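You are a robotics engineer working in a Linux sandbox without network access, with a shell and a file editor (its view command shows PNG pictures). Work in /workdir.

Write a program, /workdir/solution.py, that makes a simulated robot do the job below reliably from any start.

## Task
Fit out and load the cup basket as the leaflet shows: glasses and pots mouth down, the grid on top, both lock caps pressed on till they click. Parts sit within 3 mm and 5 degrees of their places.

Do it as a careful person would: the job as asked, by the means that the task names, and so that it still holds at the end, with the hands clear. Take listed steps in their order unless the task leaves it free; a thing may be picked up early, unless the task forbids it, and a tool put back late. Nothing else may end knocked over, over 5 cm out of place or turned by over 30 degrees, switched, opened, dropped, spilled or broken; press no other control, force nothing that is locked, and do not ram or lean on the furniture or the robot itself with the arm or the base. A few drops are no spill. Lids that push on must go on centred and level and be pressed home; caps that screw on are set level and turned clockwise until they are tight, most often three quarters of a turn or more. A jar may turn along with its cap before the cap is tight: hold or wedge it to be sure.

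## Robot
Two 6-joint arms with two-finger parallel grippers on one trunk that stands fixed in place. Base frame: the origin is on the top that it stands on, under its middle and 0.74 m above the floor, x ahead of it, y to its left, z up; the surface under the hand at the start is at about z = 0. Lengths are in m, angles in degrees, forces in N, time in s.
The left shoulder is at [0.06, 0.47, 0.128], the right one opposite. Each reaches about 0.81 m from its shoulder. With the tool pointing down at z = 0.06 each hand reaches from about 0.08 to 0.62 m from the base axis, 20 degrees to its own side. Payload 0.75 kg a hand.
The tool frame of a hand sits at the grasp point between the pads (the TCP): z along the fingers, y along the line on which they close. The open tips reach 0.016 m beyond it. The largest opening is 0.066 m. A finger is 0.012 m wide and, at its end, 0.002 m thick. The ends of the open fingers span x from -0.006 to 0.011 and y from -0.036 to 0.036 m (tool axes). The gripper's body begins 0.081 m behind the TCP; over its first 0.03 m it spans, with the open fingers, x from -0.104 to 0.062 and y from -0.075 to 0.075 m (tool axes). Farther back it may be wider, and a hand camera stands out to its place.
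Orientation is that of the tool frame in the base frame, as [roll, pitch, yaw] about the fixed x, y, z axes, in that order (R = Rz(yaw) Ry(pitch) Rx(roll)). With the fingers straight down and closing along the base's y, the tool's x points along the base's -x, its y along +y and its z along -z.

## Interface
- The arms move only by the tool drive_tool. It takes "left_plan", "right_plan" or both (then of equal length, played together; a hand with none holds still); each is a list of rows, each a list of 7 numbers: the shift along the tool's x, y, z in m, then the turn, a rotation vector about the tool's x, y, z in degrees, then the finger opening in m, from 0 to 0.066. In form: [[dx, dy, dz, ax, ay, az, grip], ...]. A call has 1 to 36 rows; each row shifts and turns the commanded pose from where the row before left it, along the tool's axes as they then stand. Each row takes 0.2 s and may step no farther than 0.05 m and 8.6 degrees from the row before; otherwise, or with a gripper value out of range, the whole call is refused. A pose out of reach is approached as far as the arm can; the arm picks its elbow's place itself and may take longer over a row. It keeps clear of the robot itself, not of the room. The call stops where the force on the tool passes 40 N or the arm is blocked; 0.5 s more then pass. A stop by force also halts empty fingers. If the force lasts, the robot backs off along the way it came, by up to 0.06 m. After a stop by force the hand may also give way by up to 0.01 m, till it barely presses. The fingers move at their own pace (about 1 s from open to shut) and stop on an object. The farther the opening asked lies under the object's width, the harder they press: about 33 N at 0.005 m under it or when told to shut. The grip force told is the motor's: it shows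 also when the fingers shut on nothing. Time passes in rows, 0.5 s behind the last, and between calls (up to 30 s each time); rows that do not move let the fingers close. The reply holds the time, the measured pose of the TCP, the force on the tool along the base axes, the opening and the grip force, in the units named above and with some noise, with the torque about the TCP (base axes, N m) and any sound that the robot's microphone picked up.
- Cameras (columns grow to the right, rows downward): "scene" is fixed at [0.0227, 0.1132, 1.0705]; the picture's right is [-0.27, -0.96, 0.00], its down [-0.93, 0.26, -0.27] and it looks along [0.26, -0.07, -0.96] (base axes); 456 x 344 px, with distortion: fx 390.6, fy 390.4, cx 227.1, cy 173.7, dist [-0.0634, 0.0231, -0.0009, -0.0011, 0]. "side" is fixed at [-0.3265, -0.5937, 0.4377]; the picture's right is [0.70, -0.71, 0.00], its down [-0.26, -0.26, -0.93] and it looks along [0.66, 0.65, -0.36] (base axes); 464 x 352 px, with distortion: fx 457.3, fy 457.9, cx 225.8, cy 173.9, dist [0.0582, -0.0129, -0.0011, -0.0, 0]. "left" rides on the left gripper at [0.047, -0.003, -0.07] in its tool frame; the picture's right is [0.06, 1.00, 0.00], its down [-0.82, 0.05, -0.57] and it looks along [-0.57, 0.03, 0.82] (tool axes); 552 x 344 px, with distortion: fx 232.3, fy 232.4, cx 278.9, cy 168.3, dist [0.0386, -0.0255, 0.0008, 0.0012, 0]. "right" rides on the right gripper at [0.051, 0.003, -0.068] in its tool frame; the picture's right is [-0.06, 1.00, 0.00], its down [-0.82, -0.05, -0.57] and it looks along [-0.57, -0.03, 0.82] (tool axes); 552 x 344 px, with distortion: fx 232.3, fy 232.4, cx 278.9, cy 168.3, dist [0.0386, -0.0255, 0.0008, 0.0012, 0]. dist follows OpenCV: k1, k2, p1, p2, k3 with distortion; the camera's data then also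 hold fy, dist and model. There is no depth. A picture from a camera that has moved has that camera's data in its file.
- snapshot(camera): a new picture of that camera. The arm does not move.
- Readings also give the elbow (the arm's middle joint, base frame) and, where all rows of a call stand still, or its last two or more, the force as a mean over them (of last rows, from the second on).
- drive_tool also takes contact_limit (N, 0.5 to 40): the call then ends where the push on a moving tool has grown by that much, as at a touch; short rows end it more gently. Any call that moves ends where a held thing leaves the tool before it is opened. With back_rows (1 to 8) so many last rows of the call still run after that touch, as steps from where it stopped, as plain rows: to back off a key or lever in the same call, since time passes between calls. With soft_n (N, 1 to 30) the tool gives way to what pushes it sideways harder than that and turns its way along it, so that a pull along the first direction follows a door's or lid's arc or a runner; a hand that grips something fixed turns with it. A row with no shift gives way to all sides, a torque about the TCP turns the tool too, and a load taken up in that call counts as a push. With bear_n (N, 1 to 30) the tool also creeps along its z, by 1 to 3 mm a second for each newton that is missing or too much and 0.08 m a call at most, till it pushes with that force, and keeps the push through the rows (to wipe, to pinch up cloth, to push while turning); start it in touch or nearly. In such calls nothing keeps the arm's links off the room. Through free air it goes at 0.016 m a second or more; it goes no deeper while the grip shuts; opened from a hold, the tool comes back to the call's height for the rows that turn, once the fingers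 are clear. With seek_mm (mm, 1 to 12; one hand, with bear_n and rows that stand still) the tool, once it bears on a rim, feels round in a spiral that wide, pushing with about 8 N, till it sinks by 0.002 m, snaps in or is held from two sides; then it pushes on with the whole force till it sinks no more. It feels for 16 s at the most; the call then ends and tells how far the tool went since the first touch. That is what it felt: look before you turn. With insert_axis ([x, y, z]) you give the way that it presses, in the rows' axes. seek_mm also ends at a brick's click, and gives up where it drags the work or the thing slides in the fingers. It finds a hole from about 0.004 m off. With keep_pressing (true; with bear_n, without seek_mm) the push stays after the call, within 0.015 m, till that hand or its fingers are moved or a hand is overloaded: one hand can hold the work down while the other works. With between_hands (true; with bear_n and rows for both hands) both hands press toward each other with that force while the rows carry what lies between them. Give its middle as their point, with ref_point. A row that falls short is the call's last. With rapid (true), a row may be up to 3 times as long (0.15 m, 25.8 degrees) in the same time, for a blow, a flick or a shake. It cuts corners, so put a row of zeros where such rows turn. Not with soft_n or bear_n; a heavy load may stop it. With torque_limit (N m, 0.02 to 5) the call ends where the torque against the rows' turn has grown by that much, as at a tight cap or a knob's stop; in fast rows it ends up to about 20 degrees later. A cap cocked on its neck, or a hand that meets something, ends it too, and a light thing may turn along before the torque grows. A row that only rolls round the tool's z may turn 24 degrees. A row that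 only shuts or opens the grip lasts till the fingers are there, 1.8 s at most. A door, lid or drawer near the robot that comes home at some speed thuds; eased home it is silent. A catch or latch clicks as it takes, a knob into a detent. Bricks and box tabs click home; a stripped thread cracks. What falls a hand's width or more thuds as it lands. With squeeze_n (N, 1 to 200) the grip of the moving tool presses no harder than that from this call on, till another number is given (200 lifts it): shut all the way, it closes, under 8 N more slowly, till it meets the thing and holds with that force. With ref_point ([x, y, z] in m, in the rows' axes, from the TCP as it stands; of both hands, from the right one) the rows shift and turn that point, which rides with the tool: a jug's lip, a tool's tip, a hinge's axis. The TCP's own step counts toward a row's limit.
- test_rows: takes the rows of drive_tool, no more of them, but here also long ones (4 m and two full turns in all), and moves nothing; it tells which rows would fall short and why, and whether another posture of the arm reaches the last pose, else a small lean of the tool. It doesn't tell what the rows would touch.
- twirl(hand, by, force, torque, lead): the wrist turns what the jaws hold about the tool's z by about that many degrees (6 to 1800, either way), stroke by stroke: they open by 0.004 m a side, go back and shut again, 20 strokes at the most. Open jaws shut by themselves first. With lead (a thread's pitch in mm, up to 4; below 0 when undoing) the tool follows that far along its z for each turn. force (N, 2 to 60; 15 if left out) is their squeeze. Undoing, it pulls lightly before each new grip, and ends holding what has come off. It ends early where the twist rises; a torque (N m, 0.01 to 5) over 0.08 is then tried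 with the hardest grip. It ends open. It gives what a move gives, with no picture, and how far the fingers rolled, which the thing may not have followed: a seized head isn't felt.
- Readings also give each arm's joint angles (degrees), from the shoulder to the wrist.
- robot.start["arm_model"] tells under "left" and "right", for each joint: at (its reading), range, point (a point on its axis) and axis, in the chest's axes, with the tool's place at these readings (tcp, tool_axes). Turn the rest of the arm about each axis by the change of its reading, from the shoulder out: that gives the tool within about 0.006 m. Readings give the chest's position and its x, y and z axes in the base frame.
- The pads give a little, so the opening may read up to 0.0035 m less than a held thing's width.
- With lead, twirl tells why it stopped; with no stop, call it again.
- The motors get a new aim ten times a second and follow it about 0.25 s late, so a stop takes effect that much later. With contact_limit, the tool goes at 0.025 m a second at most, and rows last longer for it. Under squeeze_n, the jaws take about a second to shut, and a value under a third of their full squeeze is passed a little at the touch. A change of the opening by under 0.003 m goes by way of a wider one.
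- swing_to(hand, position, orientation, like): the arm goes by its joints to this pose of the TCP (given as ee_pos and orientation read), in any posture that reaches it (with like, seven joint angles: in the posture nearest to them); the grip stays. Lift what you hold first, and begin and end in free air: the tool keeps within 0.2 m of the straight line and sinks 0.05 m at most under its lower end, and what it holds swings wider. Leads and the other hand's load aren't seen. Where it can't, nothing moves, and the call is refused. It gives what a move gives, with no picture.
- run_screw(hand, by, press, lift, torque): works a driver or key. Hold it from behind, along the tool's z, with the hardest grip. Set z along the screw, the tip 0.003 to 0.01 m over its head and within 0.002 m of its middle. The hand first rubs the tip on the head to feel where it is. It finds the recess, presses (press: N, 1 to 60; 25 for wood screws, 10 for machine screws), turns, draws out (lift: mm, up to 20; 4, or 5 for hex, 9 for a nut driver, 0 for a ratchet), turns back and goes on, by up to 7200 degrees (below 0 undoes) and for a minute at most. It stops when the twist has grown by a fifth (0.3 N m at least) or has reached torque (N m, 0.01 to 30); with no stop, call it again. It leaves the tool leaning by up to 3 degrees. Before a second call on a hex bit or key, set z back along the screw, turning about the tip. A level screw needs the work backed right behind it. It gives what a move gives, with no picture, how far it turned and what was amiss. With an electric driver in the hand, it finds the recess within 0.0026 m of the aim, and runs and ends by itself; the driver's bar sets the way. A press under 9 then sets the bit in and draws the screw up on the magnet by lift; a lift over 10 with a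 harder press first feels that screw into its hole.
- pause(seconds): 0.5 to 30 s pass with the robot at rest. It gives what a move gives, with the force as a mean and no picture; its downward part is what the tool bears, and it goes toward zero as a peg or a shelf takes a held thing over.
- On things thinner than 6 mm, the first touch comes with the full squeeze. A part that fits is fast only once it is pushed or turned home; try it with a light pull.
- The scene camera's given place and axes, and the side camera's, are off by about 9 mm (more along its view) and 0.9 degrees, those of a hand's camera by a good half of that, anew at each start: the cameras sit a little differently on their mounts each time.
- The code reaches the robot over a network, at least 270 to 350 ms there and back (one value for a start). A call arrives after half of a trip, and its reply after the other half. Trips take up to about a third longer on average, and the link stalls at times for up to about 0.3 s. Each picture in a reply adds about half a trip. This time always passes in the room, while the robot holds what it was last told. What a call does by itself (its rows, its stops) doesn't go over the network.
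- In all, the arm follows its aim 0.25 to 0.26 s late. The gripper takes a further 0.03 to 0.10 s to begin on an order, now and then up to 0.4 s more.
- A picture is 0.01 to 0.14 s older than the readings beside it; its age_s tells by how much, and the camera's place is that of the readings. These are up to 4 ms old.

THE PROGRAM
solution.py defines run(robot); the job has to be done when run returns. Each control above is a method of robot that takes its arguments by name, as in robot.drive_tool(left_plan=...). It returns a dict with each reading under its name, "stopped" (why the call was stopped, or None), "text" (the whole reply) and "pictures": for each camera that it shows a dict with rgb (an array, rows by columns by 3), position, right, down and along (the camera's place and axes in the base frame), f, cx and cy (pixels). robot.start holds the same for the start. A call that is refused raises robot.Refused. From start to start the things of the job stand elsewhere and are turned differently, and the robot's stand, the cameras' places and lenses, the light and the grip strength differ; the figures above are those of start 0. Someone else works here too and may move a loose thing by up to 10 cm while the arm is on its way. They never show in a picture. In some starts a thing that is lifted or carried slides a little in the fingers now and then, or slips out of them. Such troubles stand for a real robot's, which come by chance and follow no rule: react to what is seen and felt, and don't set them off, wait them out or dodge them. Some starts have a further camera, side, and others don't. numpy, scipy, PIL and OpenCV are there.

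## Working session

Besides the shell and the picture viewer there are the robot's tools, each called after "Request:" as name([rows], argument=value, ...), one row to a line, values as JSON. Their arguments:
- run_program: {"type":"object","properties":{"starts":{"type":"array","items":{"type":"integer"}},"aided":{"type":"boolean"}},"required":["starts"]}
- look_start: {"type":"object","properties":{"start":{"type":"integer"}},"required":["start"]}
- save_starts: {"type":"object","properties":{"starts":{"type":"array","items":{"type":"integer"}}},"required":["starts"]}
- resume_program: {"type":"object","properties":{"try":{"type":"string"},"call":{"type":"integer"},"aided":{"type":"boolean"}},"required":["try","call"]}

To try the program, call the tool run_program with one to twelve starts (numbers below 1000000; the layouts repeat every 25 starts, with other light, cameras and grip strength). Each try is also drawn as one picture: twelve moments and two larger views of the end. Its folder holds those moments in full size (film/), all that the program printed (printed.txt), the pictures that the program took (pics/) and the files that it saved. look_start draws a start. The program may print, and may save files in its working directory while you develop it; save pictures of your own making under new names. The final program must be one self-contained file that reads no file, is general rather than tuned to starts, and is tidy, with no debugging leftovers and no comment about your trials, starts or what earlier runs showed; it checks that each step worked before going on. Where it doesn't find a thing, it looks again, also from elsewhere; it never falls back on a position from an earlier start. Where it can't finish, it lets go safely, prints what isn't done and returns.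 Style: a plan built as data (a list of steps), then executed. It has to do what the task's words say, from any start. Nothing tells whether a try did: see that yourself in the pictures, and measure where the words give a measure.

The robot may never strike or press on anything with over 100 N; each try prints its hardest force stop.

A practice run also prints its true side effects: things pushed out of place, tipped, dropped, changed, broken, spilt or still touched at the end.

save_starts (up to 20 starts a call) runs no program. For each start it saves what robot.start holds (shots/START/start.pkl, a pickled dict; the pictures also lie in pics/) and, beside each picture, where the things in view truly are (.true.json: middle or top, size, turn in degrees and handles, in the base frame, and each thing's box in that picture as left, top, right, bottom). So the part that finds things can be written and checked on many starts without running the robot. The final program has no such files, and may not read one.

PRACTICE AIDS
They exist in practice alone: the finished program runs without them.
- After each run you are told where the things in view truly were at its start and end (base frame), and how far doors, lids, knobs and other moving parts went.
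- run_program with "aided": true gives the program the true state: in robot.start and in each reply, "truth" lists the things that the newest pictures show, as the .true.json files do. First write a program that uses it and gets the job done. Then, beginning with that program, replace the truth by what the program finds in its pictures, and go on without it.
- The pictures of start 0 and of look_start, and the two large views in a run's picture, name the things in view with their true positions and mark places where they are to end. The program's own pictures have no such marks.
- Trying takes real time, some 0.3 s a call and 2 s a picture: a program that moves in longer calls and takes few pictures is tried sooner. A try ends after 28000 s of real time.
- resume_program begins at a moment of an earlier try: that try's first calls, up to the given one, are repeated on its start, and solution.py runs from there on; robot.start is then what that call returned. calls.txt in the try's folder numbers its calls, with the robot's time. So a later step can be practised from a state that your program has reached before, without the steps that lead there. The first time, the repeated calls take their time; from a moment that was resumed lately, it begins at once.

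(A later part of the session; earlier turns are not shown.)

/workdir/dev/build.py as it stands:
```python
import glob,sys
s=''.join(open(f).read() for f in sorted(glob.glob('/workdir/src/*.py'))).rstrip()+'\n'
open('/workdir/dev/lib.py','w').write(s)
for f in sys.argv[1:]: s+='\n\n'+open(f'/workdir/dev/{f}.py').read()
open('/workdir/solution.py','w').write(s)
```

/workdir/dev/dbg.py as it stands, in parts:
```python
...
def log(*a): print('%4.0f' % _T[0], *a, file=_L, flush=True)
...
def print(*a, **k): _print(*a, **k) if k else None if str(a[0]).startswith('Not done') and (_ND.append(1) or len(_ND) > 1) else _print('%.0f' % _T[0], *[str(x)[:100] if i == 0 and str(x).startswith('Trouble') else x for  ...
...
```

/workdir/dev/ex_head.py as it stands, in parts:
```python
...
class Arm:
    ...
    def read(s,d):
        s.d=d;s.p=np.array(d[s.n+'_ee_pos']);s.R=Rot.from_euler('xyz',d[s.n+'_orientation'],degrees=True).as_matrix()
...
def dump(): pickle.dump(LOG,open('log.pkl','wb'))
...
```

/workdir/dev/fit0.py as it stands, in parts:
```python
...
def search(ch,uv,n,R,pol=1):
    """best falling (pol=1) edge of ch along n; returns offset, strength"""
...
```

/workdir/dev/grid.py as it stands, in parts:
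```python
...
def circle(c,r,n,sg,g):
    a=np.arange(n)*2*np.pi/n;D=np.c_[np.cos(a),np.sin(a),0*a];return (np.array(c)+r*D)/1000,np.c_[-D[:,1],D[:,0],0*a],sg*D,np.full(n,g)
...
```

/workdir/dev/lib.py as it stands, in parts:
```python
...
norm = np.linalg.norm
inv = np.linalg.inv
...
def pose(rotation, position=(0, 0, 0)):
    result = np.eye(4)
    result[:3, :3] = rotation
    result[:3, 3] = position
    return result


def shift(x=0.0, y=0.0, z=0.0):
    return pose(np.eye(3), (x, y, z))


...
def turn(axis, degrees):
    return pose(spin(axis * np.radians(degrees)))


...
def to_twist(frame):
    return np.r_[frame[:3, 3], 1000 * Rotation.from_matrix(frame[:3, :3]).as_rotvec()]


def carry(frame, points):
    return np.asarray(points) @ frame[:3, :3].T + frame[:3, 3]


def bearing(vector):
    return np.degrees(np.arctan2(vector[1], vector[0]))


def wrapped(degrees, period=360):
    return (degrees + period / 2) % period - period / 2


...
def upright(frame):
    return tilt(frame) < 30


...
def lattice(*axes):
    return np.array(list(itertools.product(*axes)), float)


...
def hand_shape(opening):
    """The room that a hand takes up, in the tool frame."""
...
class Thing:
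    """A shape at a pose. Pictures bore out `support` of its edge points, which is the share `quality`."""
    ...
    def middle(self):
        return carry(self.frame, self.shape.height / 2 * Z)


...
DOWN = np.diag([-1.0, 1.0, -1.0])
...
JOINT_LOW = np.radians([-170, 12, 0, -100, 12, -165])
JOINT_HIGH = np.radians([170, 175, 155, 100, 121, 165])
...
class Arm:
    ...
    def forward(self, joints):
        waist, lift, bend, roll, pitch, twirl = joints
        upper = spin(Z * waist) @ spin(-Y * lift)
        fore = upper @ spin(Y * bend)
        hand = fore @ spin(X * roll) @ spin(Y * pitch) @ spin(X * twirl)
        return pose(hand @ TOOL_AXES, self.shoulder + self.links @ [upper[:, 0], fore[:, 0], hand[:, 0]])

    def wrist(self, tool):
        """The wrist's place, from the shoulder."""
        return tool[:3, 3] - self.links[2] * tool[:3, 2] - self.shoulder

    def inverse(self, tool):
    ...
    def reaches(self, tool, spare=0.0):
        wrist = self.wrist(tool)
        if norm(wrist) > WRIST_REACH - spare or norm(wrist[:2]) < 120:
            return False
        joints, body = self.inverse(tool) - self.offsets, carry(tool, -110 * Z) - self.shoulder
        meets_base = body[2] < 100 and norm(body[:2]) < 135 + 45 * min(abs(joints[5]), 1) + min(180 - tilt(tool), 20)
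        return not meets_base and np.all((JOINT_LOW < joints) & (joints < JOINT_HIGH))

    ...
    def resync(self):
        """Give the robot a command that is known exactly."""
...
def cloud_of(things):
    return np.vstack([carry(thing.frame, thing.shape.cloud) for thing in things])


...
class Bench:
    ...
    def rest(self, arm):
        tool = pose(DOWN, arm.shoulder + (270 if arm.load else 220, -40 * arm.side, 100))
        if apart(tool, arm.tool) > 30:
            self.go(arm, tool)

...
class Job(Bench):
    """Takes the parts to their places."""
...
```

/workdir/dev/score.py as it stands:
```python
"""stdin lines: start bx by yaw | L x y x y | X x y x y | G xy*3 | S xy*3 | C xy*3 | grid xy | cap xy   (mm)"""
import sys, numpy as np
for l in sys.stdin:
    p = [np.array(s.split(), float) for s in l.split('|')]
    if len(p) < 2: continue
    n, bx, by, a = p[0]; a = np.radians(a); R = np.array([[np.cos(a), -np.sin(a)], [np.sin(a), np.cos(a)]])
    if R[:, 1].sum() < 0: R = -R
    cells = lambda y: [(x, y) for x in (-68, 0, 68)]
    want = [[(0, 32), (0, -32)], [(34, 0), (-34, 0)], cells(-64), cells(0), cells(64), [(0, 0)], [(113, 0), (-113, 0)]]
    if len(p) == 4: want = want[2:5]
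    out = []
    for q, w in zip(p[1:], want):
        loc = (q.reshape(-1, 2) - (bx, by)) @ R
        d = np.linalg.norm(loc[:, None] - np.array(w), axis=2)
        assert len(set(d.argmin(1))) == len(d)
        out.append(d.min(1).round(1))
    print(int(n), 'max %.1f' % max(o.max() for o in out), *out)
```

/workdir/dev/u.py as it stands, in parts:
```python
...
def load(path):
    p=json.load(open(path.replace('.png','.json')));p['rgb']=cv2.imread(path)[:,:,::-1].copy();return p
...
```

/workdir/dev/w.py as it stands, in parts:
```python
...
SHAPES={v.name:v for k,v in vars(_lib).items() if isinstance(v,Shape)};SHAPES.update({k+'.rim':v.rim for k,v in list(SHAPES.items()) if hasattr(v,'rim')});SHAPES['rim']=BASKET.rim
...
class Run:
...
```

```bash
cd /workdir; echo == 180; ./lg 054_start180 165 200 170 | grep -v "fit#\|presence"; ./lg 054_start180 545 765 170 | grep -v "fit#\|presence" | tail -42; echo == 183;  ./lg 054_start183 470 590 190 | grep -v "fit#\|presence" | tail -24
```

```text
== 180
 166    grip right 42.4 42.4 F [ 0.2  1.3 -0.5]
 170    grip right 66.0 66.0 F [3.8 8.  0.9]
 170   pick right shot glass [259.2   0.   25.9 -90.   96.6] lean 90 at [ 0.   0.  30.8] cost 41.1
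 170    go right [279.9   3.  154.4] [ 63.  40.  34.   6.  98. -26.]
 179    settle right [-1.4 -1.5 -0.3  2.  -5.  -3.4] F [1.9 1.4 1.6]
 182    settle right [-1.3 -0.4 -1.1  1.   2.2 -2.4] F [3.  5.2 0.1]
 185    settle right [-0.3 -0.5 -0.9  2.8  0.1  3.1] F [1.2 0.5 1.8]
 186    grip right 0 58.0 F [-0.2 -3.4  2.6]
 189    go right [ 238.2 -485.6   52.9] [ -4.  79. 121.  -1.  78. -14.]
 199 TROUBLE the right arm stopped: a pose was out of reach
 554   pick right sauce pot [180.6 112.5  25.  175.9  95. ] lean 90 at [ 0.  0. 28.] cost 37.5
 554    go right [149.8 100.1 150.7] [ 86.  30.  17. -15.  97.  87.]
 564    settle right [ 0.9  0.6 -1.3 -0.8  7.   1. ] F [ 1.1  9.3 -0.4]
 566    settle right [ 0.   0.5 -1.5 -4.6  2.8  5.7] F [-1.3 -8.6 -1. ]
 570    settle right [-0.3 -0.3  0.8  1.  -1.6  0.6] F [-0.8 -7.1  0.3]
 572    grip right 0 48.6 F [-0.4 -5.  -0.4]
 572 TROUBLE the fingers missed the sauce pot
 574    grip right 56.599999999999994 56.6 F [ 0.2 -0.6 -0.3]
 580    grip right 66.0 65.6 F [-0.4 -1.4  0.4]
 580    go right [ 280.1 -432.1  228. ] [ 10. 104. 104.   0.  91.  10.]
 585    go left [264.   99.9 272.4] [-61.  73.  64.  -0.  88.   1.]
 589    go left [264.   99.9 272.4] [-61.  73.  64.  -0.  88.   1.]
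 591    go left [280.1 432.3 228. ] [-10. 104. 104.   0.  91. -10.]
 595    go right [266.2 -60.9 262.4] [63. 66. 56.  0. 89. -1.]
 598    go right [ 280.1 -432.1  228. ] [ 10. 104. 104.   0.  91.  10.]
 603    go left [294.8 167.9 239.6] [-43.  88.  91. -19.  68.  47.]
 607    go left [280.1 432.3 228. ] [-10. 104. 104.   0.  91. -10.]
 612    go right [ 300.6 -125.   229.4] [ 47.  81.  85.  19.  66. -46.]
 616    go right [ 280.1 -432.1  228. ] [ 10. 104. 104.   0.  91.  10.]
 624    go left [224.8  63.5 272.4] [-72.  67.  56.   8.  94. -45.]
 628    go left [280.1 432.3 228. ] [-10. 104. 104.   0.  91. -10.]
 632    go right [224.4 -25.1 262.4] [73. 59. 46. -8. 95. 44.]
 636 TUMBLED #355 sauce pot [64, 65, 66, 67, 68, 69] q 0.08 [-33.5  96.4  88.8] tilt 128
 636 TUMBLED #356 shot glass [64, 65, 66, 67, 68, 69] q 0.00 [  32.6 -299.4   28.8] tilt 0
 636    go right [ 280.1 -432.1  228. ] [ 10. 104. 104.   0.  91.  10.]
 669    go left [179.  132.7 275.3] [-71.  75.  65.   0. 105.   1.]
 673    go left [ 87.6 184.8 246.1] [-96.  99.  98.  17.  82. -61.]
 676    go left [280.1 432.3 228. ] [-10. 104. 104.   0.  91. -10.]
 695   pick right sauce pot [183.2 123.4  25.1 159.2  95.2] lean 80 at [ 0.   0.  44.8] cost 47.8
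 695    go right [237.6  40.5 134.7] [ 64.  46.  51.  20.  78. 153.]
 704    settle right [ 0.3  0.5  0.1 -5.5 -0.  -7.4] F [-0.5  1.7  1.7]
 705    settle right [ 0.8  0.8 -0.1 -0.8 -0.9 -6.5] F [ 2.   6.6 -0.1]
 715    settle right [ 0.8  1.  -1.  -0.7  4.1 -5.9] F [1.4 3.2 3.2]
 722    grip right 0 44.4 F [-0.1 -0.4  2.1]
 724 RELAY right [ 140. -240.    2.]
 724    go right [ 129.7 -240.   102. ] [119.  65. 128. -60.  93. 157.]
 736 TROUBLE the sauce pot is not made out in the fingers
 745 TROUBLE the right arm stopped: a pose was out of reach
 752    grip right 66.0 66.0 F [ 0.5 -0.2 -2.4]
 752    go right [ 280.1 -432.1  228. ] [ 10. 104. 104.   0.  91.  10.]
 759    go left [264.   99.9 272.4] [-61.  73.  64.  -0.  88.   1.]
 762    go left [280.1 432.3 228. ] [-10. 104. 104.   0.  91. -10.]
== 183
 493    settle left [ 0.6 -0.8 -0.6 -1.5  1.1 -2.7] F [-0.8  0.7  0. ]
 499    grip left 0 44.5 F [ 3.2 -1.3  2.5]
 502 RELAY left [82.   0.  25.9]
 502    go left [123.2   0.   82.1] [-76.  50.  67. -15.  77. -72.]
 520 HEARD heard: thud, thud
 521    settle left [ -1.5  -1.1  -2.5   6.8  -1.1 -43.5] F [ 3.8 -9.4  3.6]
 526    grip left 53.1 53.2 F [1.2 0.7 2.9]
 530    grip left 66.0 66.0 F [ 1.2 -2.3 -1.8]
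 530   pick left sauce pot [ 82.    0.   25.9 180.   95.4] lean 65 at [ 0.   0.  36.4] cost 28.1
 530    go left [186.6  25.  133.1] [-63.  48.  58. -27.  95. -62.]
 541    settle left [ 0.6  0.4  1.5 -3.3 -3.6  5.1] F [ 1.8 -3.5 -1.2]
 544    settle left [ 0.6  0.1  0.8 -0.7 -1.4  0.3] F [ 1.2 -4.7 -1.6]
 554    settle left [ 0.9  0.1  0.2 -1.7  0.6  4.3] F [-2.1  2.   0.3]
 560    grip left 0 45.3 F [-1.4 -2.5  3.2]
 563 RELAY left [200.  60.   2.]
 563    go left [191.   65.2  95.7] [ -95.   67.  116.   92.   55. -134.]
 571 HEARD heard: thud
 571 STOP left stopped in row 35 (left hand): the force on the tool passed its limit at 40 N (the readings are from after the stop); the commanded pose is now the measured one [200.5  56.2 1
 571 STOP right stopped in row 35 (left hand): the force on the tool passed its limit at 40 N (the readings are from after the stop); the commanded pose is now the measured one [ 278.1 -433.
 571 TROUBLE the left arm stopped: stopped in row 35 (left hand): the force on the tool passed its limit at 40 N (the readings are from after the stop); the commanded pose is now the measure
 571    go left [329.9 430.7 228. ] [-8. 95. 96.  0. 89. -8.]
 577    go right [306.9 -39.4 252.4] [60. 64. 57. -0. 78.  0.]
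 581    go right [352.3 -84.  233.3] [ 46.  69.  69.  17.  69. -41.]
 588    go right [257.1  17.9 252.4] [ 73.  51.  37. -14.  92.  47.]
```

View /workdir/runs/054_start183/film.png

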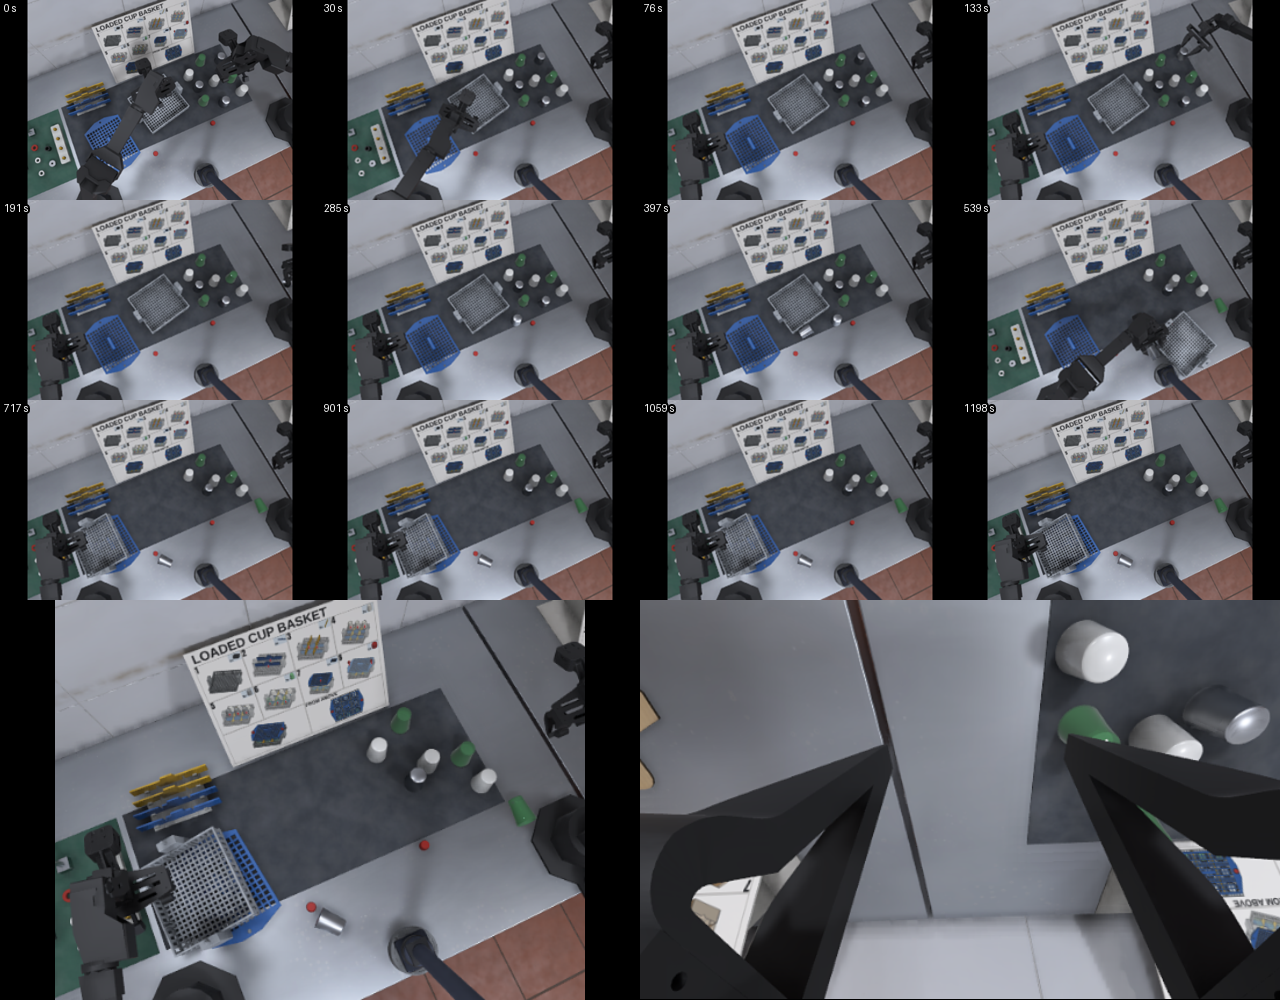

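```bash
cd /workdir && awk '$1+0>=440 && $1+0<=521' runs/054_start183/log.txt | grep -v "track_mesh\|sight_basket" | cut -c1-170 | tail -32; ./lg 054_start180 694 745 150 | grep "fit#"; ./lg 054_start180 553 573 150 | grep "fit#"
```

```text
 468   pick left sauce pot [242.9  60.5  25.9 -74.9  95.2] lean 80 at [ 0.   0.  36.4] cost 24.2
 468    go left [204.7 128.1 147.1] [ -65.   83.  101.   -4.   57. -163.]
 482     fit#226 grasp sauce pot[59] 73/93 [ 0.3  0.2  0.2  6.2 -0.6 -0. ]
 482     presence sauce pot 0.81
 486      creep left [-0.2 -1.  -1.7 -1.8 -0.4 -3. ] F [-1.8  3.  -0.5] trim [ 0. -0.  0.  0. -0.  0.]
 486    settle left [-0.2 -1.  -1.7 -1.8 -0.4 -3. ] F [-1.8  3.  -0.5]
 486     fit#248 grasp sauce pot[59] 74/93 sauce pot[60] 80/96 [-0.2  0.1  0.  -2.9 -6.8  0. ]
 486     fit#249 grasp sauce pot[60] 79/96 [-0.1  0.1 -0.  -0.5 -0.2  0. ]
 486     presence sauce pot 0.73
 488      creep left [ 0.5 -1.6 -1.1  1.8 -0.3 -0.1] F [-1.9  3.8 -0.3] trim [ 0. -0.  0.  0. -0.  0.]
 489      creep left [ 0.9 -0.5 -0.9 -2.6  1.4 -3.2] F [ 0.9 -0.1  1.4] trim [-1.  -0.1  1.5 -0.7 -1.6 -0.4]
 489    settle left [ 0.9 -0.5 -0.9 -2.6  1.4 -3.2] F [ 0.9 -0.1  1.4]
 492      creep left [ 0.7 -0.9 -0.6 -1.6  2.9 -2.6] F [1.2 0.3 1.1] trim [-1.  -0.1  1.5 -0.7 -1.6 -0.4]
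 493      creep left [ 0.6 -0.8 -0.6 -1.5  1.1 -2.7] F [-0.8  0.7  0. ] trim [-2.1 -0.3  2.3  1.1 -1.8 -1.9]
 493    settle left [ 0.6 -0.8 -0.6 -1.5  1.1 -2.7] F [-0.8  0.7  0. ]
 499    grip left 0 44.5 F [ 3.2 -1.3  2.5]
 502      creep left [  8.9   1.6   2.   -5.5 -15.4   3. ] F [ 1.5 -1.3 -6.6] trim [-2.1 -0.3  2.3  1.1 -1.8 -1.9]
 502 RELAY left [82.   0.  25.9]
 502    go left [123.2   0.   82.1] [-76.  50.  67. -15.  77. -72.]
 509      creep left [  0.5   0.2   3.5 -28.8  -1.2   6.6] F [ 0.7  1.5 -1.8] trim [-0. -0.  0.  0. -0. -0.]
 509     fit#250 found_near sauce pot[61] 24/80 [  1.1   0.6   0.6  -3.3 -43.    0. ]
 509     fit#251 found_near sauce pot[61] 37/80 [ -0.1   0.9   0.1 -12.2   0.8   0. ]
 512      creep left [ -2.5  -6.1   2.9 -55.1  -4.6  -9.6] F [-1.5  0.7  3.7] trim [-0. -0.  0.  0. -0. -0.]
 513      creep left [ -2.4  -4.9   2.9 -50.6  -1.1  -4. ] F [ 0.3 -2.7  3. ] trim [-1.7 -1.4  0.9  0.9  5.1 12. ]
 514      creep left [ -1.5  -4.2   2.4 -50.1   0.7  -2.2] F [ 1.1 -8.8  3.7] trim [-3.7 -2.   2.7  2.1  7.5 12. ]
 516      creep left [ -1.1  -3.2   2.3 -47.5   0.7   1.4] F [ 1.8 -4.9  3.4] trim [-5.6 -2.6  3.2  3.8 10.4 12. ]
 517      creep left [ -1.3  -2.9   2.2 -47.5   0.7   1.4] F [ 1.3 -6.9  3.4] trim [-7.5 -3.   3.5  5.  12.  12. ]
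 518      creep left [ -2.9  -3.6   2.3 -44.4   0.6   1.8] F [0.7 0.2 2.7] trim [-9.3 -3.8  3.2  6.2 12.  12. ]
 520 HEARD heard: thud, thud
 520      creep left [ -2.6  -3.6   2.2 -44.   -1.2   3.5] F [ 1.  -5.7  4.2] trim [-11.1  -4.2   5.8   7.   11.3  12. ]
 521      creep left [ -2.   -3.    2.1 -43.8  -1.1   3.4] F [ 3.8 -9.4  3.6] trim [-12.   -4.3   8.8   7.1  10.3  12. ]
 521    settle left [ -1.5  -1.1  -2.5   6.8  -1.1 -43.5] F [ 3.8 -9.4  3.6]
 700     fit#415 grasp sauce pot[72] 56/70 [-0.8  1.5  0.1 -0.1 -4.   0. ]
 704     fit#420 grasp sauce pot[72] 43/70 sauce pot[73] 67/91 [0.1 1.1 0.5 4.2 2.  0. ]
 704     fit#421 grasp sauce pot[73] 71/91 [ 0.1  0.   0.2  0.   0.1 -0. ]
 736     fit#422 found_near sauce pot[74] 16/69 [ -1.7  -0.4   1.1   6.  -65.5  -0. ]
 736     fit#423 found_near sauce pot[74] 27/84 [ 1.4  0.5 -0.3 -9.1 42.3  0. ]
 736     fit#424 found_near sauce pot[74] 15/81 [ 1.2 -0.3 -0.6  4.1 69.2 -0. ]
 736     fit#425 found_near sauce pot[74] 12/83 [-1.2  0.1  0.4 11.8 30.1 -0. ]
 736     fit#426 found_near sauce pot[74] 17/70 [ 0.8 -0.4 -0.3  1.8 42.3 -0. ]
 736     fit#427 found_near sauce pot[74] 22/75 [ -1.8   0.7   0.3  -8.7 -97.8   0. ]
 736     fit#428 found_near sauce pot[74] 26/76 [-3.2 -0.7 -0.3 -1.8 -6.1 -0. ]
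 736     fit#429 found_near sauce pot[74] 35/89 [ 1.2  0.3 -0.2 10.1 17.5  0. ]
 736     fit#430 found_near sauce pot[74] 28/95 [ -2.2  -0.2  -0.3  -7.  -24.4  -0. ]
 736     fit#431 found_near sauce pot[74] 32/93 [ -0.4  -0.1  -0.5   6.7 -11.   -0. ]
 560     fit#305 grasp sauce pot[61] 72/97 [ -0.8  -0.4   0.  -14.5  -0.2  -0. ]
 564     fit#316 grasp sauce pot[61] 63/93 sauce pot[62] 55/90 [ 0.1  0.5 -0.2 21.7 -5.1 -0. ]
 564     fit#317 grasp sauce pot[62] 55/90 [-0.   0.2 -0.1  1.1 -0.1 -0. ]
```

```bash
cd /workdir && python3 - <<'EOF'
import cv2,numpy as np
f=lambda r,n:cv2.imread(f'runs/054_start{r}/sh/{n}.jpg')[::-1,::-1]
cv2.imwrite('/tmp/v.png',np.vstack([np.hstack([f(183,59),f(183,60),f(183,61)]),np.hstack([f(180,62),f(180,73),f(180,74)])]))
EOF
echo == 181; ./lg 054_start181 330 480 170 | grep -v "fit#\|presence\| go " | tail -12; awk '$1+0>=350 && $1+0<=369' runs/054_start181/log.txt | cut -c1-170 | tail -16; echo == 191; grep "pick\|RELAY\|TROUBLE\|LAID" runs/054_start191/log.txt | cut -c1-150 | sed -n '9,24p'
```

```text
== 181
 345 MAP grid [129. 287.   2.   1.] 0.99; long divider [433. 290.   7. 105.] 0.98; long divider [460. 303.   8. 105.] 0.93; cream pot [ 417. -180.    3.    0.] 0.90; cros
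 359   pick right sauce pot [ 143.4 -357.2   19.2 -107.9   95.1] lean 90 at [ 0.  0. 28.] cost 37.0
 368 TROUBLE something is in the way of the right hand
 424 TUMBLED #288 cream pot [56, 57, 58, 59, 60, 61] q 0.07 [-47.6  95.8  96.3] tilt 124
 424 TUMBLED #289 sauce pot [56, 57, 58, 59, 60, 61] q 0.05 [-60.3  90.9 105.9] tilt 129
 456   pick right sauce pot [ 142.7 -357.1   19.6 -107.8   95.1] lean 90 at [ 0.  0. 28.] cost 51.5
 475 TROUBLE something is in the way of the right hand
 359   pick right sauce pot [ 143.4 -357.2   19.2 -107.9   95.1] lean 90 at [ 0.  0. 28.] cost 37.0
 359    go right [  92.5 -304.3  138.9] [ 82. 101. 120.  -3.  87.  10.]
 362     fit#245 grasp sauce pot[54] 57/95 [ 0.4  0.4 -0.4 17.1  6.7  0. ]
 362     presence sauce pot 0.49
 367      creep right [  4.   -0.5 -19.2  -0.7  -8.9   5.3] F [-0.3  0.8  2.1] trim [-0.  0.  0.  0. -0. -0.]
 368      creep right [  5.5  -1.2 -14.6  -1.1  -2.5   4. ] F [-0.1  0.8  1.8] trim [ -2.5 -12.   12.   -1.7 -12.   -0.7]
 368 TROUBLE something is in the way of the right hand
== 191
 295 RELAY left [110. -30.   2.]
 322   pick left cream pot [ 462.8 -101.6    0.3  -75.     0.2] lean 55 at [ 0.   0.  37.8] cost 31.3
 342 RELAY left [320.   30.9  25.9]
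 373   pick right cream pot [320.   30.9  25.9 -90.   95.3] lean 110 at [ 0.   0.  23.2] cost 26.8
 405 LAID basket
 491   pick right cream pot [ 390.7  -99.1   25.7 -119.9   95.8] lean 110 at [ 0.   0.  23.2] cost 22.9
 532 RELAY right [ 230.9 -210.    25.9]
 550   pick right cream pot [ 230.9 -210.    25.9  180.    95.3] lean 65 at [-2.3  0.  47.5] cost 50.7
 572 RELAY right [380.  30.   2.]
 592   pick right sauce pot [ 237.6 -125.4   -0.5 -150.     0.3] lean 45 at [ 0.   0.  36.4] cost 26.0
 618 RELAY right [ 142.  -210.    25.9]
 642   pick right sauce pot [ 142.  -210.    25.9  -90.    95.4] lean 90 at [ 0.  -2.5 28. ] cost 51.2
 688 LAID base
 778 TROUBLE a sauce pot is not made out in its place
1483   pick right sauce pot [ 169.8 -394.3   22.2 -170.4   95. ] lean 55 at [ 0.   0.  44.8] cost 39.4
1491 TROUBLE the right arm stopped: a pose was out of reach
```

View /tmp/v.png

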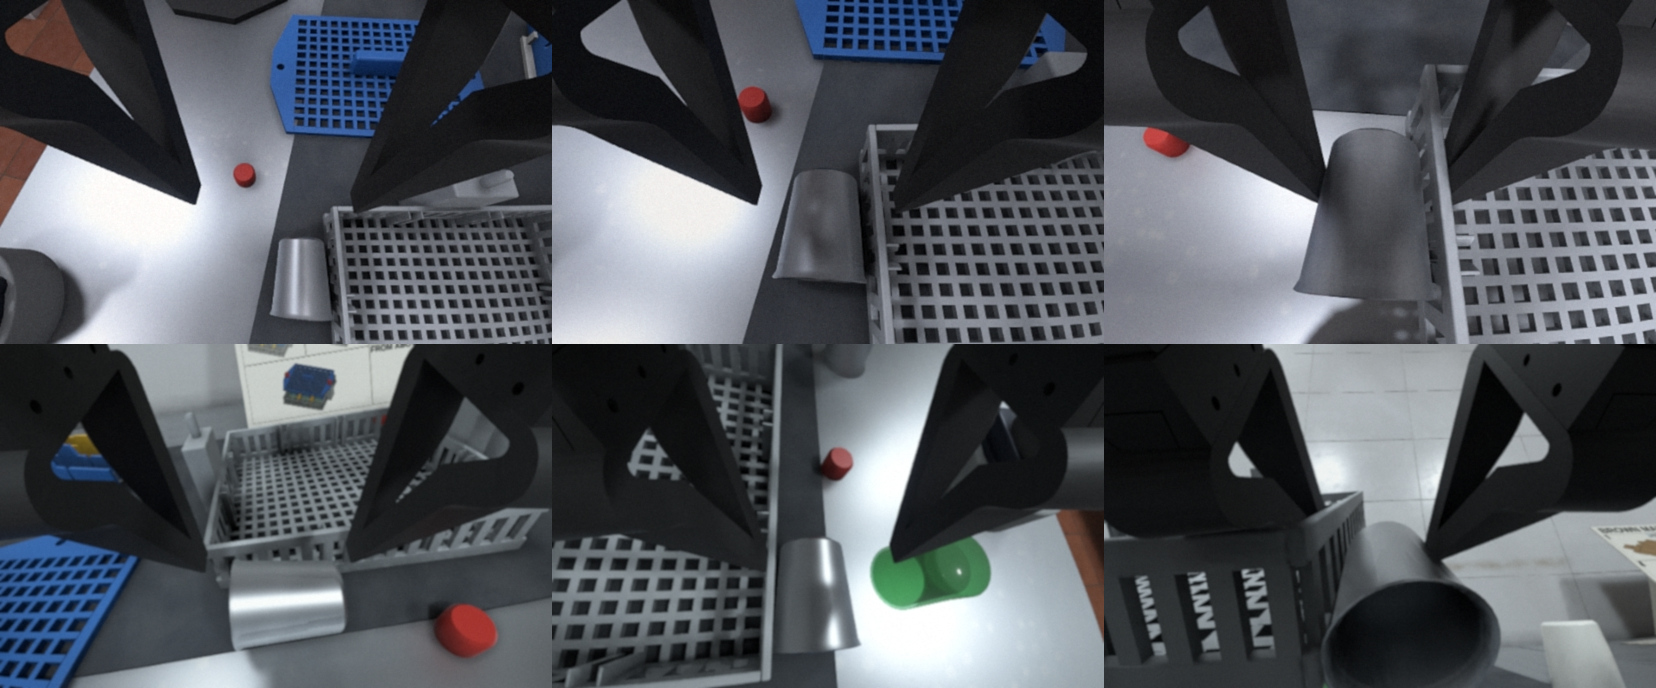

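```bash
cd /workdir && echo "23 341.5 91.5 -83|271 150 288 14 280 83|351 22 343 91 336 158|398 166 406 99 414 32" | python3 dev/score.py; grep "CHECK\|SLIDE\|TROUBLE\|CAL\|pick .* basket" runs/054_start23/log.txt | cut -c1-210; cat > solution.py <<'EOF'
EOF
cat > dev/t13.py <<'EOF'
def run(robot):
    import pickle
    J = Job(robot); a = J.arms[1]; rng = np.random.default_rng(0); out = []
    J.rest(a); a.resync()
    while len(out) < 500:
        r, b, z = rng.uniform(105, 190), rng.uniform(-10, 100), rng.uniform(20, 110)
        d = rng.uniform(-100, 100) + 180
        T = shift(*a.shoulder[:2]) @ turn(Z, b) @ shift(r, 0, z) @ turn(Z, d) @ turn(Y, -rng.uniform(0, 60)) @ turn(Z, -d) @ pose(DOWN) @ turn(Z, rng.choice([rng.uniform(-60, 60), rng.uniform(-180, 180)]))
        j = a.inverse(T)
        if norm(a.wrist(T)[:2]) < 120 or not np.all((JOINT_LOW < j) & (j < JOINT_HIGH)) or norm((carry(T, -110 * Z) - a.shoulder)[:2]) > 235: continue
        rows, cur = [], a.aim
        out_T = shift(*60 * turn(Z, b)[:2, 0], 80) @ T
        for t in [a.forward(q) for q in np.linspace(a.inverse(a.aim), a.inverse(out_T), 5)[1:]] + [T]:
            w = to_twist(inv(cur) @ t); cur = t; rows.append([*(w[:3] / 1000).tolist(), *np.degrees(w[3:] / 1000).tolist(), .066])
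        try: rep = robot.test_rows(right_plan=rows)['text']
        except robot.Refused as e: rep = 'REF ' + str(e)
        out.append((T, rep))
    pickle.dump((a.shoulder, out), open('tr.pkl', 'wb'))
    for T, rep in out[:5]: print(rep[:350])
EOF
python3 dev/build.py t13
```

```text
23 max 3.0 [1.8 2.8 2.1] [2.3 1.6 3. ] [1.5 1.  0.7]
  83 CAL [array([  3.,   1.,  -2., -31., -46.,   3.]), array([ -4.,  -5.,  -4.,  -1., -30., -94.])] [372.7  69.4   2.1 -83.7   0.1] leaflet [563.4   5.1   0.    0.   30. ] [ -6. -18.]
 324   CHECK long divider [ 0.5 -0.1  1.   4.1  4.1  2.8] True
 406   CHECK long divider [ 1.2  0.5  1.  12.5 -0.2  2.6] True
 463   CHECK cross divider [ 0.3 -0.3  0.6  8.7 -0.1  0.4] True
 525   CHECK cross divider [ 0.  -0.4  0.8  6.2  2.4 -0.6] True
 614   CHECK cream pot [-0.1  0.3  0.1 -0.7  3.3 -0.7] True
 670   CHECK cream pot [-0.6  0.1 -0.1 -4.8 -6.4 -4.8] True
 714   CHECK cream pot [-0.6  0.6 -0.2 -2.4 -2.9  2. ] True
 779   CHECK sauce pot [ -0.1   1.4  -0.2 -13.8   8.4   2.2] True
 825   CHECK sauce pot [ -0.2   0.2   0.  -12.8  -1.5  -1.3] True
 873   CHECK sauce pot [ -1.6   0.8  -0.1 -11.3  -6.3  -1.6] False
 873 TROUBLE a sauce pot does not sit right
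 937   CHECK sauce pot [ 0.2  0.3  0.  -0.4 -0.4 -4.4] True
1002   CHECK shot glass [ 1.7 -0.8  0.3 -3.8 -0.3 -0.9] True
1047   CHECK shot glass [-0.8  1.2  0.2  0.4 -3.2 -1.3] True
1092   CHECK shot glass [ 0.   0.1  0.3 -3.5  5.9 -3.8] True
1100   CHECK cream pot [ 0.   0.7  0.1  3.7 -1.1  1.4] True
1100   CHECK cream pot [-0.8  0.9 -0.   8.6  2.3  0.2] True
1100   CHECK cream pot [-0.8  0.9 -0.   5.6 -1.8  0. ] True
1100   CHECK sauce pot [ 0.   1.5  0.  -9.6  4.3  0.1] True
1100   CHECK sauce pot [-0.6  0.5  0.1 -7.7  6.5  0. ] True
1100   CHECK sauce pot [  0.3  -0.1   0.1 -13.4  -0.5   0.1] True
1100   CHECK shot glass [ 2.3  0.5  0.1 14.8 -4.3 -0.2] False
1100   CHECK shot glass [-0.4  2.   0.2 15.8 -1.6  0.1] True
1100   CHECK shot glass [-1.1  1.1  0.5 15.3 22.8 -0.1] True
1100 TROUBLE a shot glass does not sit right
1154   CHECK shot glass [ 0.9 -0.  -0.6  6.6 -0.1  2.2] True
1161   CHECK cream pot [ 0.   0.5 -0.1  0.3  1.8 -0.4] True
1161   CHECK cream pot [-0.8  0.4 -0.   1.4  4.3 -0.1] True
1161   CHECK cream pot [-0.6  0.7 -0.   6.4 -1.9  0.1] True
1161   CHECK sauce pot [ -0.1   1.2   0.1 -19.7   7.5   0.5] True
1161   CHECK sauce pot [ -0.8   0.   -0.1 -17.7  13.2  -0.5] True
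1161   CHECK sauce pot [ 0.2  0.   0.1 -8.8  5.2  0.1] True
1161   CHECK shot glass [ -0.2   1.5   0.1   4.3 -13.6  -0.3] True
1161   CHECK shot glass [-0.3  0.9  0.3 13.  10.  -0.2] True
1161   CHECK shot glass [ 1.5  0.2  0.2  0.1 -3.3  0.5] True
1223   CHECK grid [ 0.4  0.5  0.4 -0.7 -4.3  3.6] True
1274   CHECK lock cap [-0.6 -0.   1.1  4.2 -4.2  0.6] True
1274 SLIDE [-33.3  22.2]
1280   pick left covered basket [373.7  65.9   2.  -83.4   0. ] lean 0 at [ 0.   0.  90.5] cost 3.6
1346   CHECK lock cap [ 1.1  0.7  0.8 -7.9  0.9 -1.2] True
```

Request:
run_program(starts=[181], aided=true)

```text
start 181: the program ran to its end; ended at 205 s after 503 calls; force stops 0; side effects: none; picture: runs/055_start181/film.png
truly, at the start (base frame, m): 
truly, at the end (base frame, m): 
every row is in reach
right hand would fall short: row 5 (row 5: the arm would meet the robot's body; short by 0.004 m and 0.0 degrees; no clear posture reaches the last pose from here; it does with the tool turned by [-9.0, -3.0, 11.0] degrees about the base axes)
right hand would fall short: row 5 (row 5: the arm would meet the robot's body; short by 0.027 m and 0.0 degrees; no clear posture reaches the last pose from here)
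right hand would fall short: row 5 (row 5: the arm would meet the robot's body; short by 0.008 m and 0.0 degrees; no clear posture reaches the last pose from here; it does with the tool turned by [-9.0, -3.0, -11.0] degrees about the base axes)
every row is in reach
```

```bash
cd /workdir
for f in runs/051_*/log.txt runs/037_*/log.txt; do echo -n "${f:5:12} "; grep "STEP\|SLIDE\|does not sit" $f | awk '/STEP/{s=$3" "$4" "$5} /SLIDE/{printf "[%s %s%s%s] ", s,$3,$4,$5} /does not sit/{printf "R(%s) ", substr(s,1,4)} END{print ""}'; done
cat > /tmp/k.py <<'EOF'
from w import *
import re
sh,D=pickle.load(open('runs/055_start181/tr.pkl','rb'))
class Rb: start=pickle.load(open('shots/6/start.pkl','rb'))
a=Job(Rb).arms[1];print(sh,a.shoulder);a.shoulder=sh
short=np.array([0 if 'every row' in r else 1000*float(re.findall(r'short by ([\d.]+) m',r)[-1]) for T,r in D])
print(set(re.sub(r'[-\d.]+','',r)[:90] for T,r in D))
ok=np.array([a.reaches(T) for T,r in D]);print('model ok & short',(ok&(short>0)).sum(),short[ok&(short>0)],'ok&free',(ok&(short==0)).sum(),'no&free',(~ok&(short==0)).sum(),'no&short',(~ok&(short>0)).sum())
Ts=np.array([shift(*-sh[:2])@T for T,r in D])
from scipy.optimize import least_squares
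def pen(p):
    out=[]
    for q in p[1:].reshape(-1,4):
        for sy in (1,-1):
            c=Ts[:,:3,:3]@(q[:3]*(1,sy,1))+Ts[:,:3,3]
            out.append(q[3]-np.hypot(norm(c[:,:2],axis=1),np.maximum(c[:,2]-p[0],0)))
    return np.max(out,0)
def res(p):
    v=pen(p);return np.where(short>0,np.minimum(v-2,0)+.05*(v-.8*short),np.maximum(v,0))
rng=np.random.default_rng(0)
for n in (1,2,3):
    b=min((least_squares(res,np.r_[rng.uniform(100,200),np.c_[rng.normal(0,40,n),rng.uniform(0,40,n),rng.uniform(-180,-20,n),rng.uniform(110,160,n)].ravel()]) for _ in range(25)),key=lambda r:r.cost)
    v=pen(b.x);print(n,round(b.cost,1),b.x.round(),'miss',((v<0)&(short>0)).sum(),v[short>0].min().round(1),'false',((v>3)&(short==0)).sum(),v[short==0].max().round(1))
EOF
./py /tmp/k.py
```

```text
051_start150 
051_start151 [cross divider (34, [0.430.4]] 
051_start152 [cross divider (34, [-59.859.7]] [cream pot (-68, [50.6-56.8]] 
051_start153 
051_start154 
051_start160 
051_start161 [cross divider (34, [-19.861.]] [cream pot (-68, [12.-55.6]] R(shot) 
051_start162 [cross divider (34, [-19.460.3]] [cream pot (-68, [10.2-52.2]] 
051_start163 [cream pot (68, [-9.4-17.] R(sauc) 
051_start164 
051_start165 
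051_start167 
037_start104 
037_start110 
037_start113 [cream pot (68, [-9.1-18.4]] 
037_start114 
037_start115 R(crea) 
037_start116 
037_start117 R(grid) 
037_start118 
037_start119 [cross divider (34, [-18.340.3]] [cream pot (-68, [-2.3-32.3]] 
037_start136 [cross divider (34, [-20.661.5]] [cream pot (-68, [14.8-56.6]] 
037_start137 [cross divider (34, [-29.841.2]] R(grid) 
037_start88/ [cream pot (68, [-9.-17.5]] 
[  60.  -470.   128.1] [  60.1 -469.9  128. ]
{'every row is in reach', "right hand would fall short: row  (row : the arm would meet the robot's body; short by  m "}
model ok & short 31 [25. 25. 11.  8. 14. 14. 32. 23. 10. 38. 10.  6.  7. 33.  4. 11. 57. 10. 24. 60. 16. 39. 14.  6. 45. 38. 14. 24. 24. 11.  9.] ok&free 171 no&free 134 no&short 164
1 1622.2 [ 21.   2.  31. -12. 139.] miss 23 -18.5 false 20 15.0
2 1114.9 [ 25.  -6. -40. -76. 165.   7.  32.   5. 124.] miss 22 -8.4 false 18 14.4
3 917.5 [ 31. -19.  11. -32. 136.   8.  51. -23. 129.  26.  34.  30.  93.] miss 19 -7.7 false 15 13.2
```

```bash
cd /workdir && cat > /tmp/k2.py <<'EOF'
exec(open('/tmp/k.py').read().split('from scipy')[0])
from scipy.optimize import least_squares
def pen(p,parts=False):
    # base: octagon-ish cylinder (R1,h1) or box, column (R2,h2); hand: capsule-chain points
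    out=[]
    fing=[np.r_[p[6]+s*p[7],p[8]+s*p[9],10-s*80,s*p[10]] for s in np.linspace(0,1,5)]
    for q in fing+list(p[11:].reshape(-1,4)):
        for sy in (1,-1):
            c=Ts[:,:3,:3]@(q[:3]*(1,sy,1))+Ts[:,:3,3]
            d1=norm(np.c_[np.maximum(abs(c[:,:2])-p[:2],0),np.maximum(c[:,2]-p[2],0)],axis=1)-p[3] if BOX else np.hypot(np.maximum(norm(c[:,:2],axis=1)-p[0],0),np.maximum(c[:,2]-p[2],0))-p[3]
            d2=np.hypot(norm(c[:,:2],axis=1),np.maximum(c[:,2]-p[5],0))-p[4]
            out+=[q[3]-d1,q[3]-d2]
    return np.argmax(out,0) if parts else np.max(out,0)
def res(p):
    v=pen(p);return np.r_[np.where(short>0,np.minimum(v-2,0)+.05*(v-.8*short),np.maximum(v,0)),.02*(p-p0)]
rng=np.random.default_rng(0)
p0=np.r_[70,70,20,30,90,150,3,36,0,10,15,0,45,-110,35,-80,0,-120,35.]
for BOX in (0,1):
    b=min((least_squares(res,p0+rng.normal(0,10,len(p0))) for _ in range(20)),key=lambda r:r.cost)
    v=pen(b.x);print(BOX,round(b.cost,1),b.x.round(),'miss',((v<0)&(short>0)).sum(),v[short>0].min().round(1),'false',((v>3)&(short==0)).sum(),v[short==0].max().round(1))
    print(np.bincount(pen(b.x,1)[short>0]))
EOF
./py /tmp/k2.py | tail -4
```

```text
0 259.8 [102.  70.  74.  17.  88.  67.   4. 118. -30.  31. -60.  40.  94. -24. -16. -67. -39. -27. -16.] miss 6 -5.2 false 8 9.2
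[68  1 54  0  2  0  4  0  0  0  0  0  0  1  0  1  0  0  0  0  1 26  5 23  0  4  2  3]
1 587.6 [ 52.  40.  42.  66. 119.  22.   4. -13. -32.  -9.  29.  -4. -43. -51.  28. -70. -12. -81.   9.] miss 11 -9.4 false 14 10.3
[52 19 26 29  7  2 12  0  1  0  0  0  0  0  0  0  0  0  0  0 13  9 10 13  0  1  0  1]
```

```bash
cd /workdir && cat > /tmp/k3.py <<'EOF'
exec(open('/tmp/k.py').read().split('from scipy')[0])
im=np.full((520,1500,3),255,np.uint8)
for k,pts in enumerate([[(0,36,16),(0,-36,16),(0,0,16)],[(0,0,0)],[(0,50,-80),(0,-50,-80),(0,0,-80)]]):
    for T,s,o in zip(Ts,short,ok):
        c=carry(T,pts);r=norm(c[:,:2],axis=1);i=r.argmin()
        cv2.circle(im,(int(k*500+(r[i]-60)*3.2),int(500-c[i,2]*2.6)),3 if o else 2,(0,150,0) if s==0 else (int(min(255,s*6)),0,255),-1 if o else 1)
    for x in range(60,210,20): cv2.putText(im,str(x),(int(k*500+(x-60)*3.2),516),0,.4,(0,0,0))
for z in range(0,190,20): cv2.putText(im,str(z),(0,int(500-z*2.6)),0,.4,(0,0,0))
cv2.imwrite('/tmp/v.png',im)
EOF
./py /tmp/k3.py >/dev/null
```

```text
(no output)
```

View /tmp/v.png

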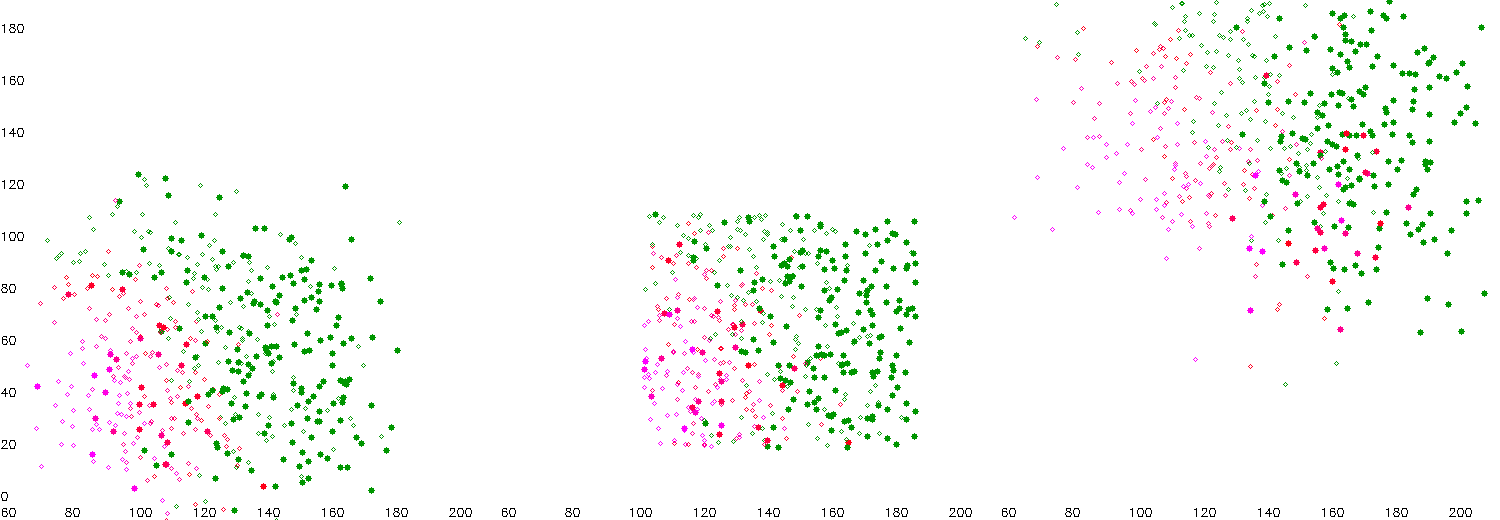

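```bash
cd /workdir && cat > /tmp/k4.py <<'EOF'
exec(open('/tmp/k.py').read().split('from scipy')[0])
H=hand_shape(66);P=np.vstack([lattice(*[np.linspace(a,b,2+int((b-a)/10)) for a,b in zip(*box)]) for box in H.boxes])
def sep(P,name):
    C=np.einsum('nij,pj->npi',Ts[:,:3,:3],P)+Ts[:,None,:3,3];r=norm(C[...,:2],axis=2);th=np.arctan2(C[...,1],C[...,0]);out=[]
    for n,ph in [(0,0),(8,0),(8,22.5),(4,0)]:
        rr=r*np.cos((th-np.radians(ph)+np.pi/n)%(2*np.pi/n)-np.pi/n) if n else r
        for R in range(90,135,3):
            for h in range(50,100,5):
                d=np.c_[(rr-R).ravel(),(C[...,2]-h).ravel()];v=(norm(np.maximum(d,0),axis=1)+np.minimum(d.max(1),0)).reshape(r.shape).min(1)
                t=np.sort(v[short>0])[-3];out.append((int((v[short==0]<t).sum()),n,ph,R,h,round(t,1),round(v[short>0].max(),1)))
    print(name,sorted(out)[:4])
sep(P,'all');sep(P[P[:,2]>-15.5],'tips')
F=np.array([(x0+s*x1,sy*(33+s*y1),16-s*97) for s in np.linspace(0,1,12) for x0,x1 in((-4,-23),(11,17)) for sy in(1,0,-1) for y1 in (3,26)])
sep(np.vstack([F,P[P[:,2]<-82]]),'taper')
EOF
./py /tmp/k4.py | tail -3
```

```text
all [(43, 0, 0, 96, 70, np.float64(15.3), np.float64(18.5)), (44, 0, 0, 90, 65, np.float64(21.7), np.float64(24.5)), (47, 0, 0, 93, 70, np.float64(17.9), np.float64(21.5)), (48, 0, 0, 102, 75, np.float64(9.7), np.float64(12.5))]
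tips [(41, 0, 0, 96, 70, np.float64(15.5), np.float64(22.2)), (43, 0, 0, 93, 70, np.float64(18.2), np.float64(25.0)), (45, 0, 0, 90, 70, np.float64(21.2), np.float64(27.8)), (45, 0, 0, 99, 75, np.float64(12.2), np.float64(17.6))]
taper [(43, 8, 22.5, 93, 65, np.float64(20.9), np.float64(31.0)), (45, 0, 0, 111, 80, np.float64(5.9), np.float64(14.2)), (47, 0, 0, 117, 85, np.float64(0.4), np.float64(7.5)), (47, 0, 0, 126, 95, np.float64(-9.1), np.float64(-1.9))]
```

```bash
cd /workdir && cat > /tmp/k5.py <<'EOF'
from w import *
out=[]
for n in ['053_start182','054_start181','054_start191','054_start180','054_start184']:
    R=Run(n);last=None
    for f in R.F:
        if f['who']=='grasp' and f['S'][0][3] in ('cream pot','sauce pot','shot glass'):
            t=Thing(SHAPES[f['S'][0][3]],f['S'][0][5]);c=t.middle[:2]-(60,-470)
            if norm(c)<175 and not upright(t.frame) and (last is None or norm(c-last)>3):
                last=c;out.append((t.shape.name,t.frame));print(n,round(f['t']),t.shape.name,'r %.0f b %.0f z %.0f axis-rel %.0f'%(norm(c),bearing(c),t.middle[2],wrapped(bearing(t.frame[:,2])-bearing(c))),'min r %.0f'%norm(cloud_of([t])[:,:2]-(60,-470),axis=1).min())
pickle.dump(out,open('/tmp/near.pkl','wb'))
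EOF
./py /tmp/k5.py; python3 - <<'EOF'
import cv2,numpy as np,re
def shots(r,t0,t1):
    return [int(m[1]) for l in open(f'/workdir/runs/{r}/log.txt') if (m:=re.search(r'grasp [a-z ]+\[(\d+)\]',l)) and t0<=int(l.split()[0])<=t1]
a=shots('053_start182',940,960)[0];b=shots('054_start181',355,368)[0]
f=lambda r,n:cv2.imread(f'/workdir/runs/{r}/sh/{n}.jpg')[::-1,::-1]
cv2.imwrite('/tmp/v.png',np.hstack([f('053_start182',a),f('054_start181',b),f('054_start181',b-2)]))
EOF
```

```text
053_start182 947 cream pot r 135 b 23 z 20 axis-rel -95 min r 115
054_start181 362 sauce pot r 132 b 64 z 17 axis-rel 100 min r 110
054_start191 1487 sauce pot r 132 b 24 z 21 axis-rel -87 min r 109
054_start191 2989 sauce pot r 137 b 23 z 17 axis-rel -93 min r 116
054_start191 2992 sauce pot r 132 b 23 z 19 axis-rel -90 min r 111
054_start191 3570 shot glass r 126 b 25 z 19 axis-rel 131 min r 93
```

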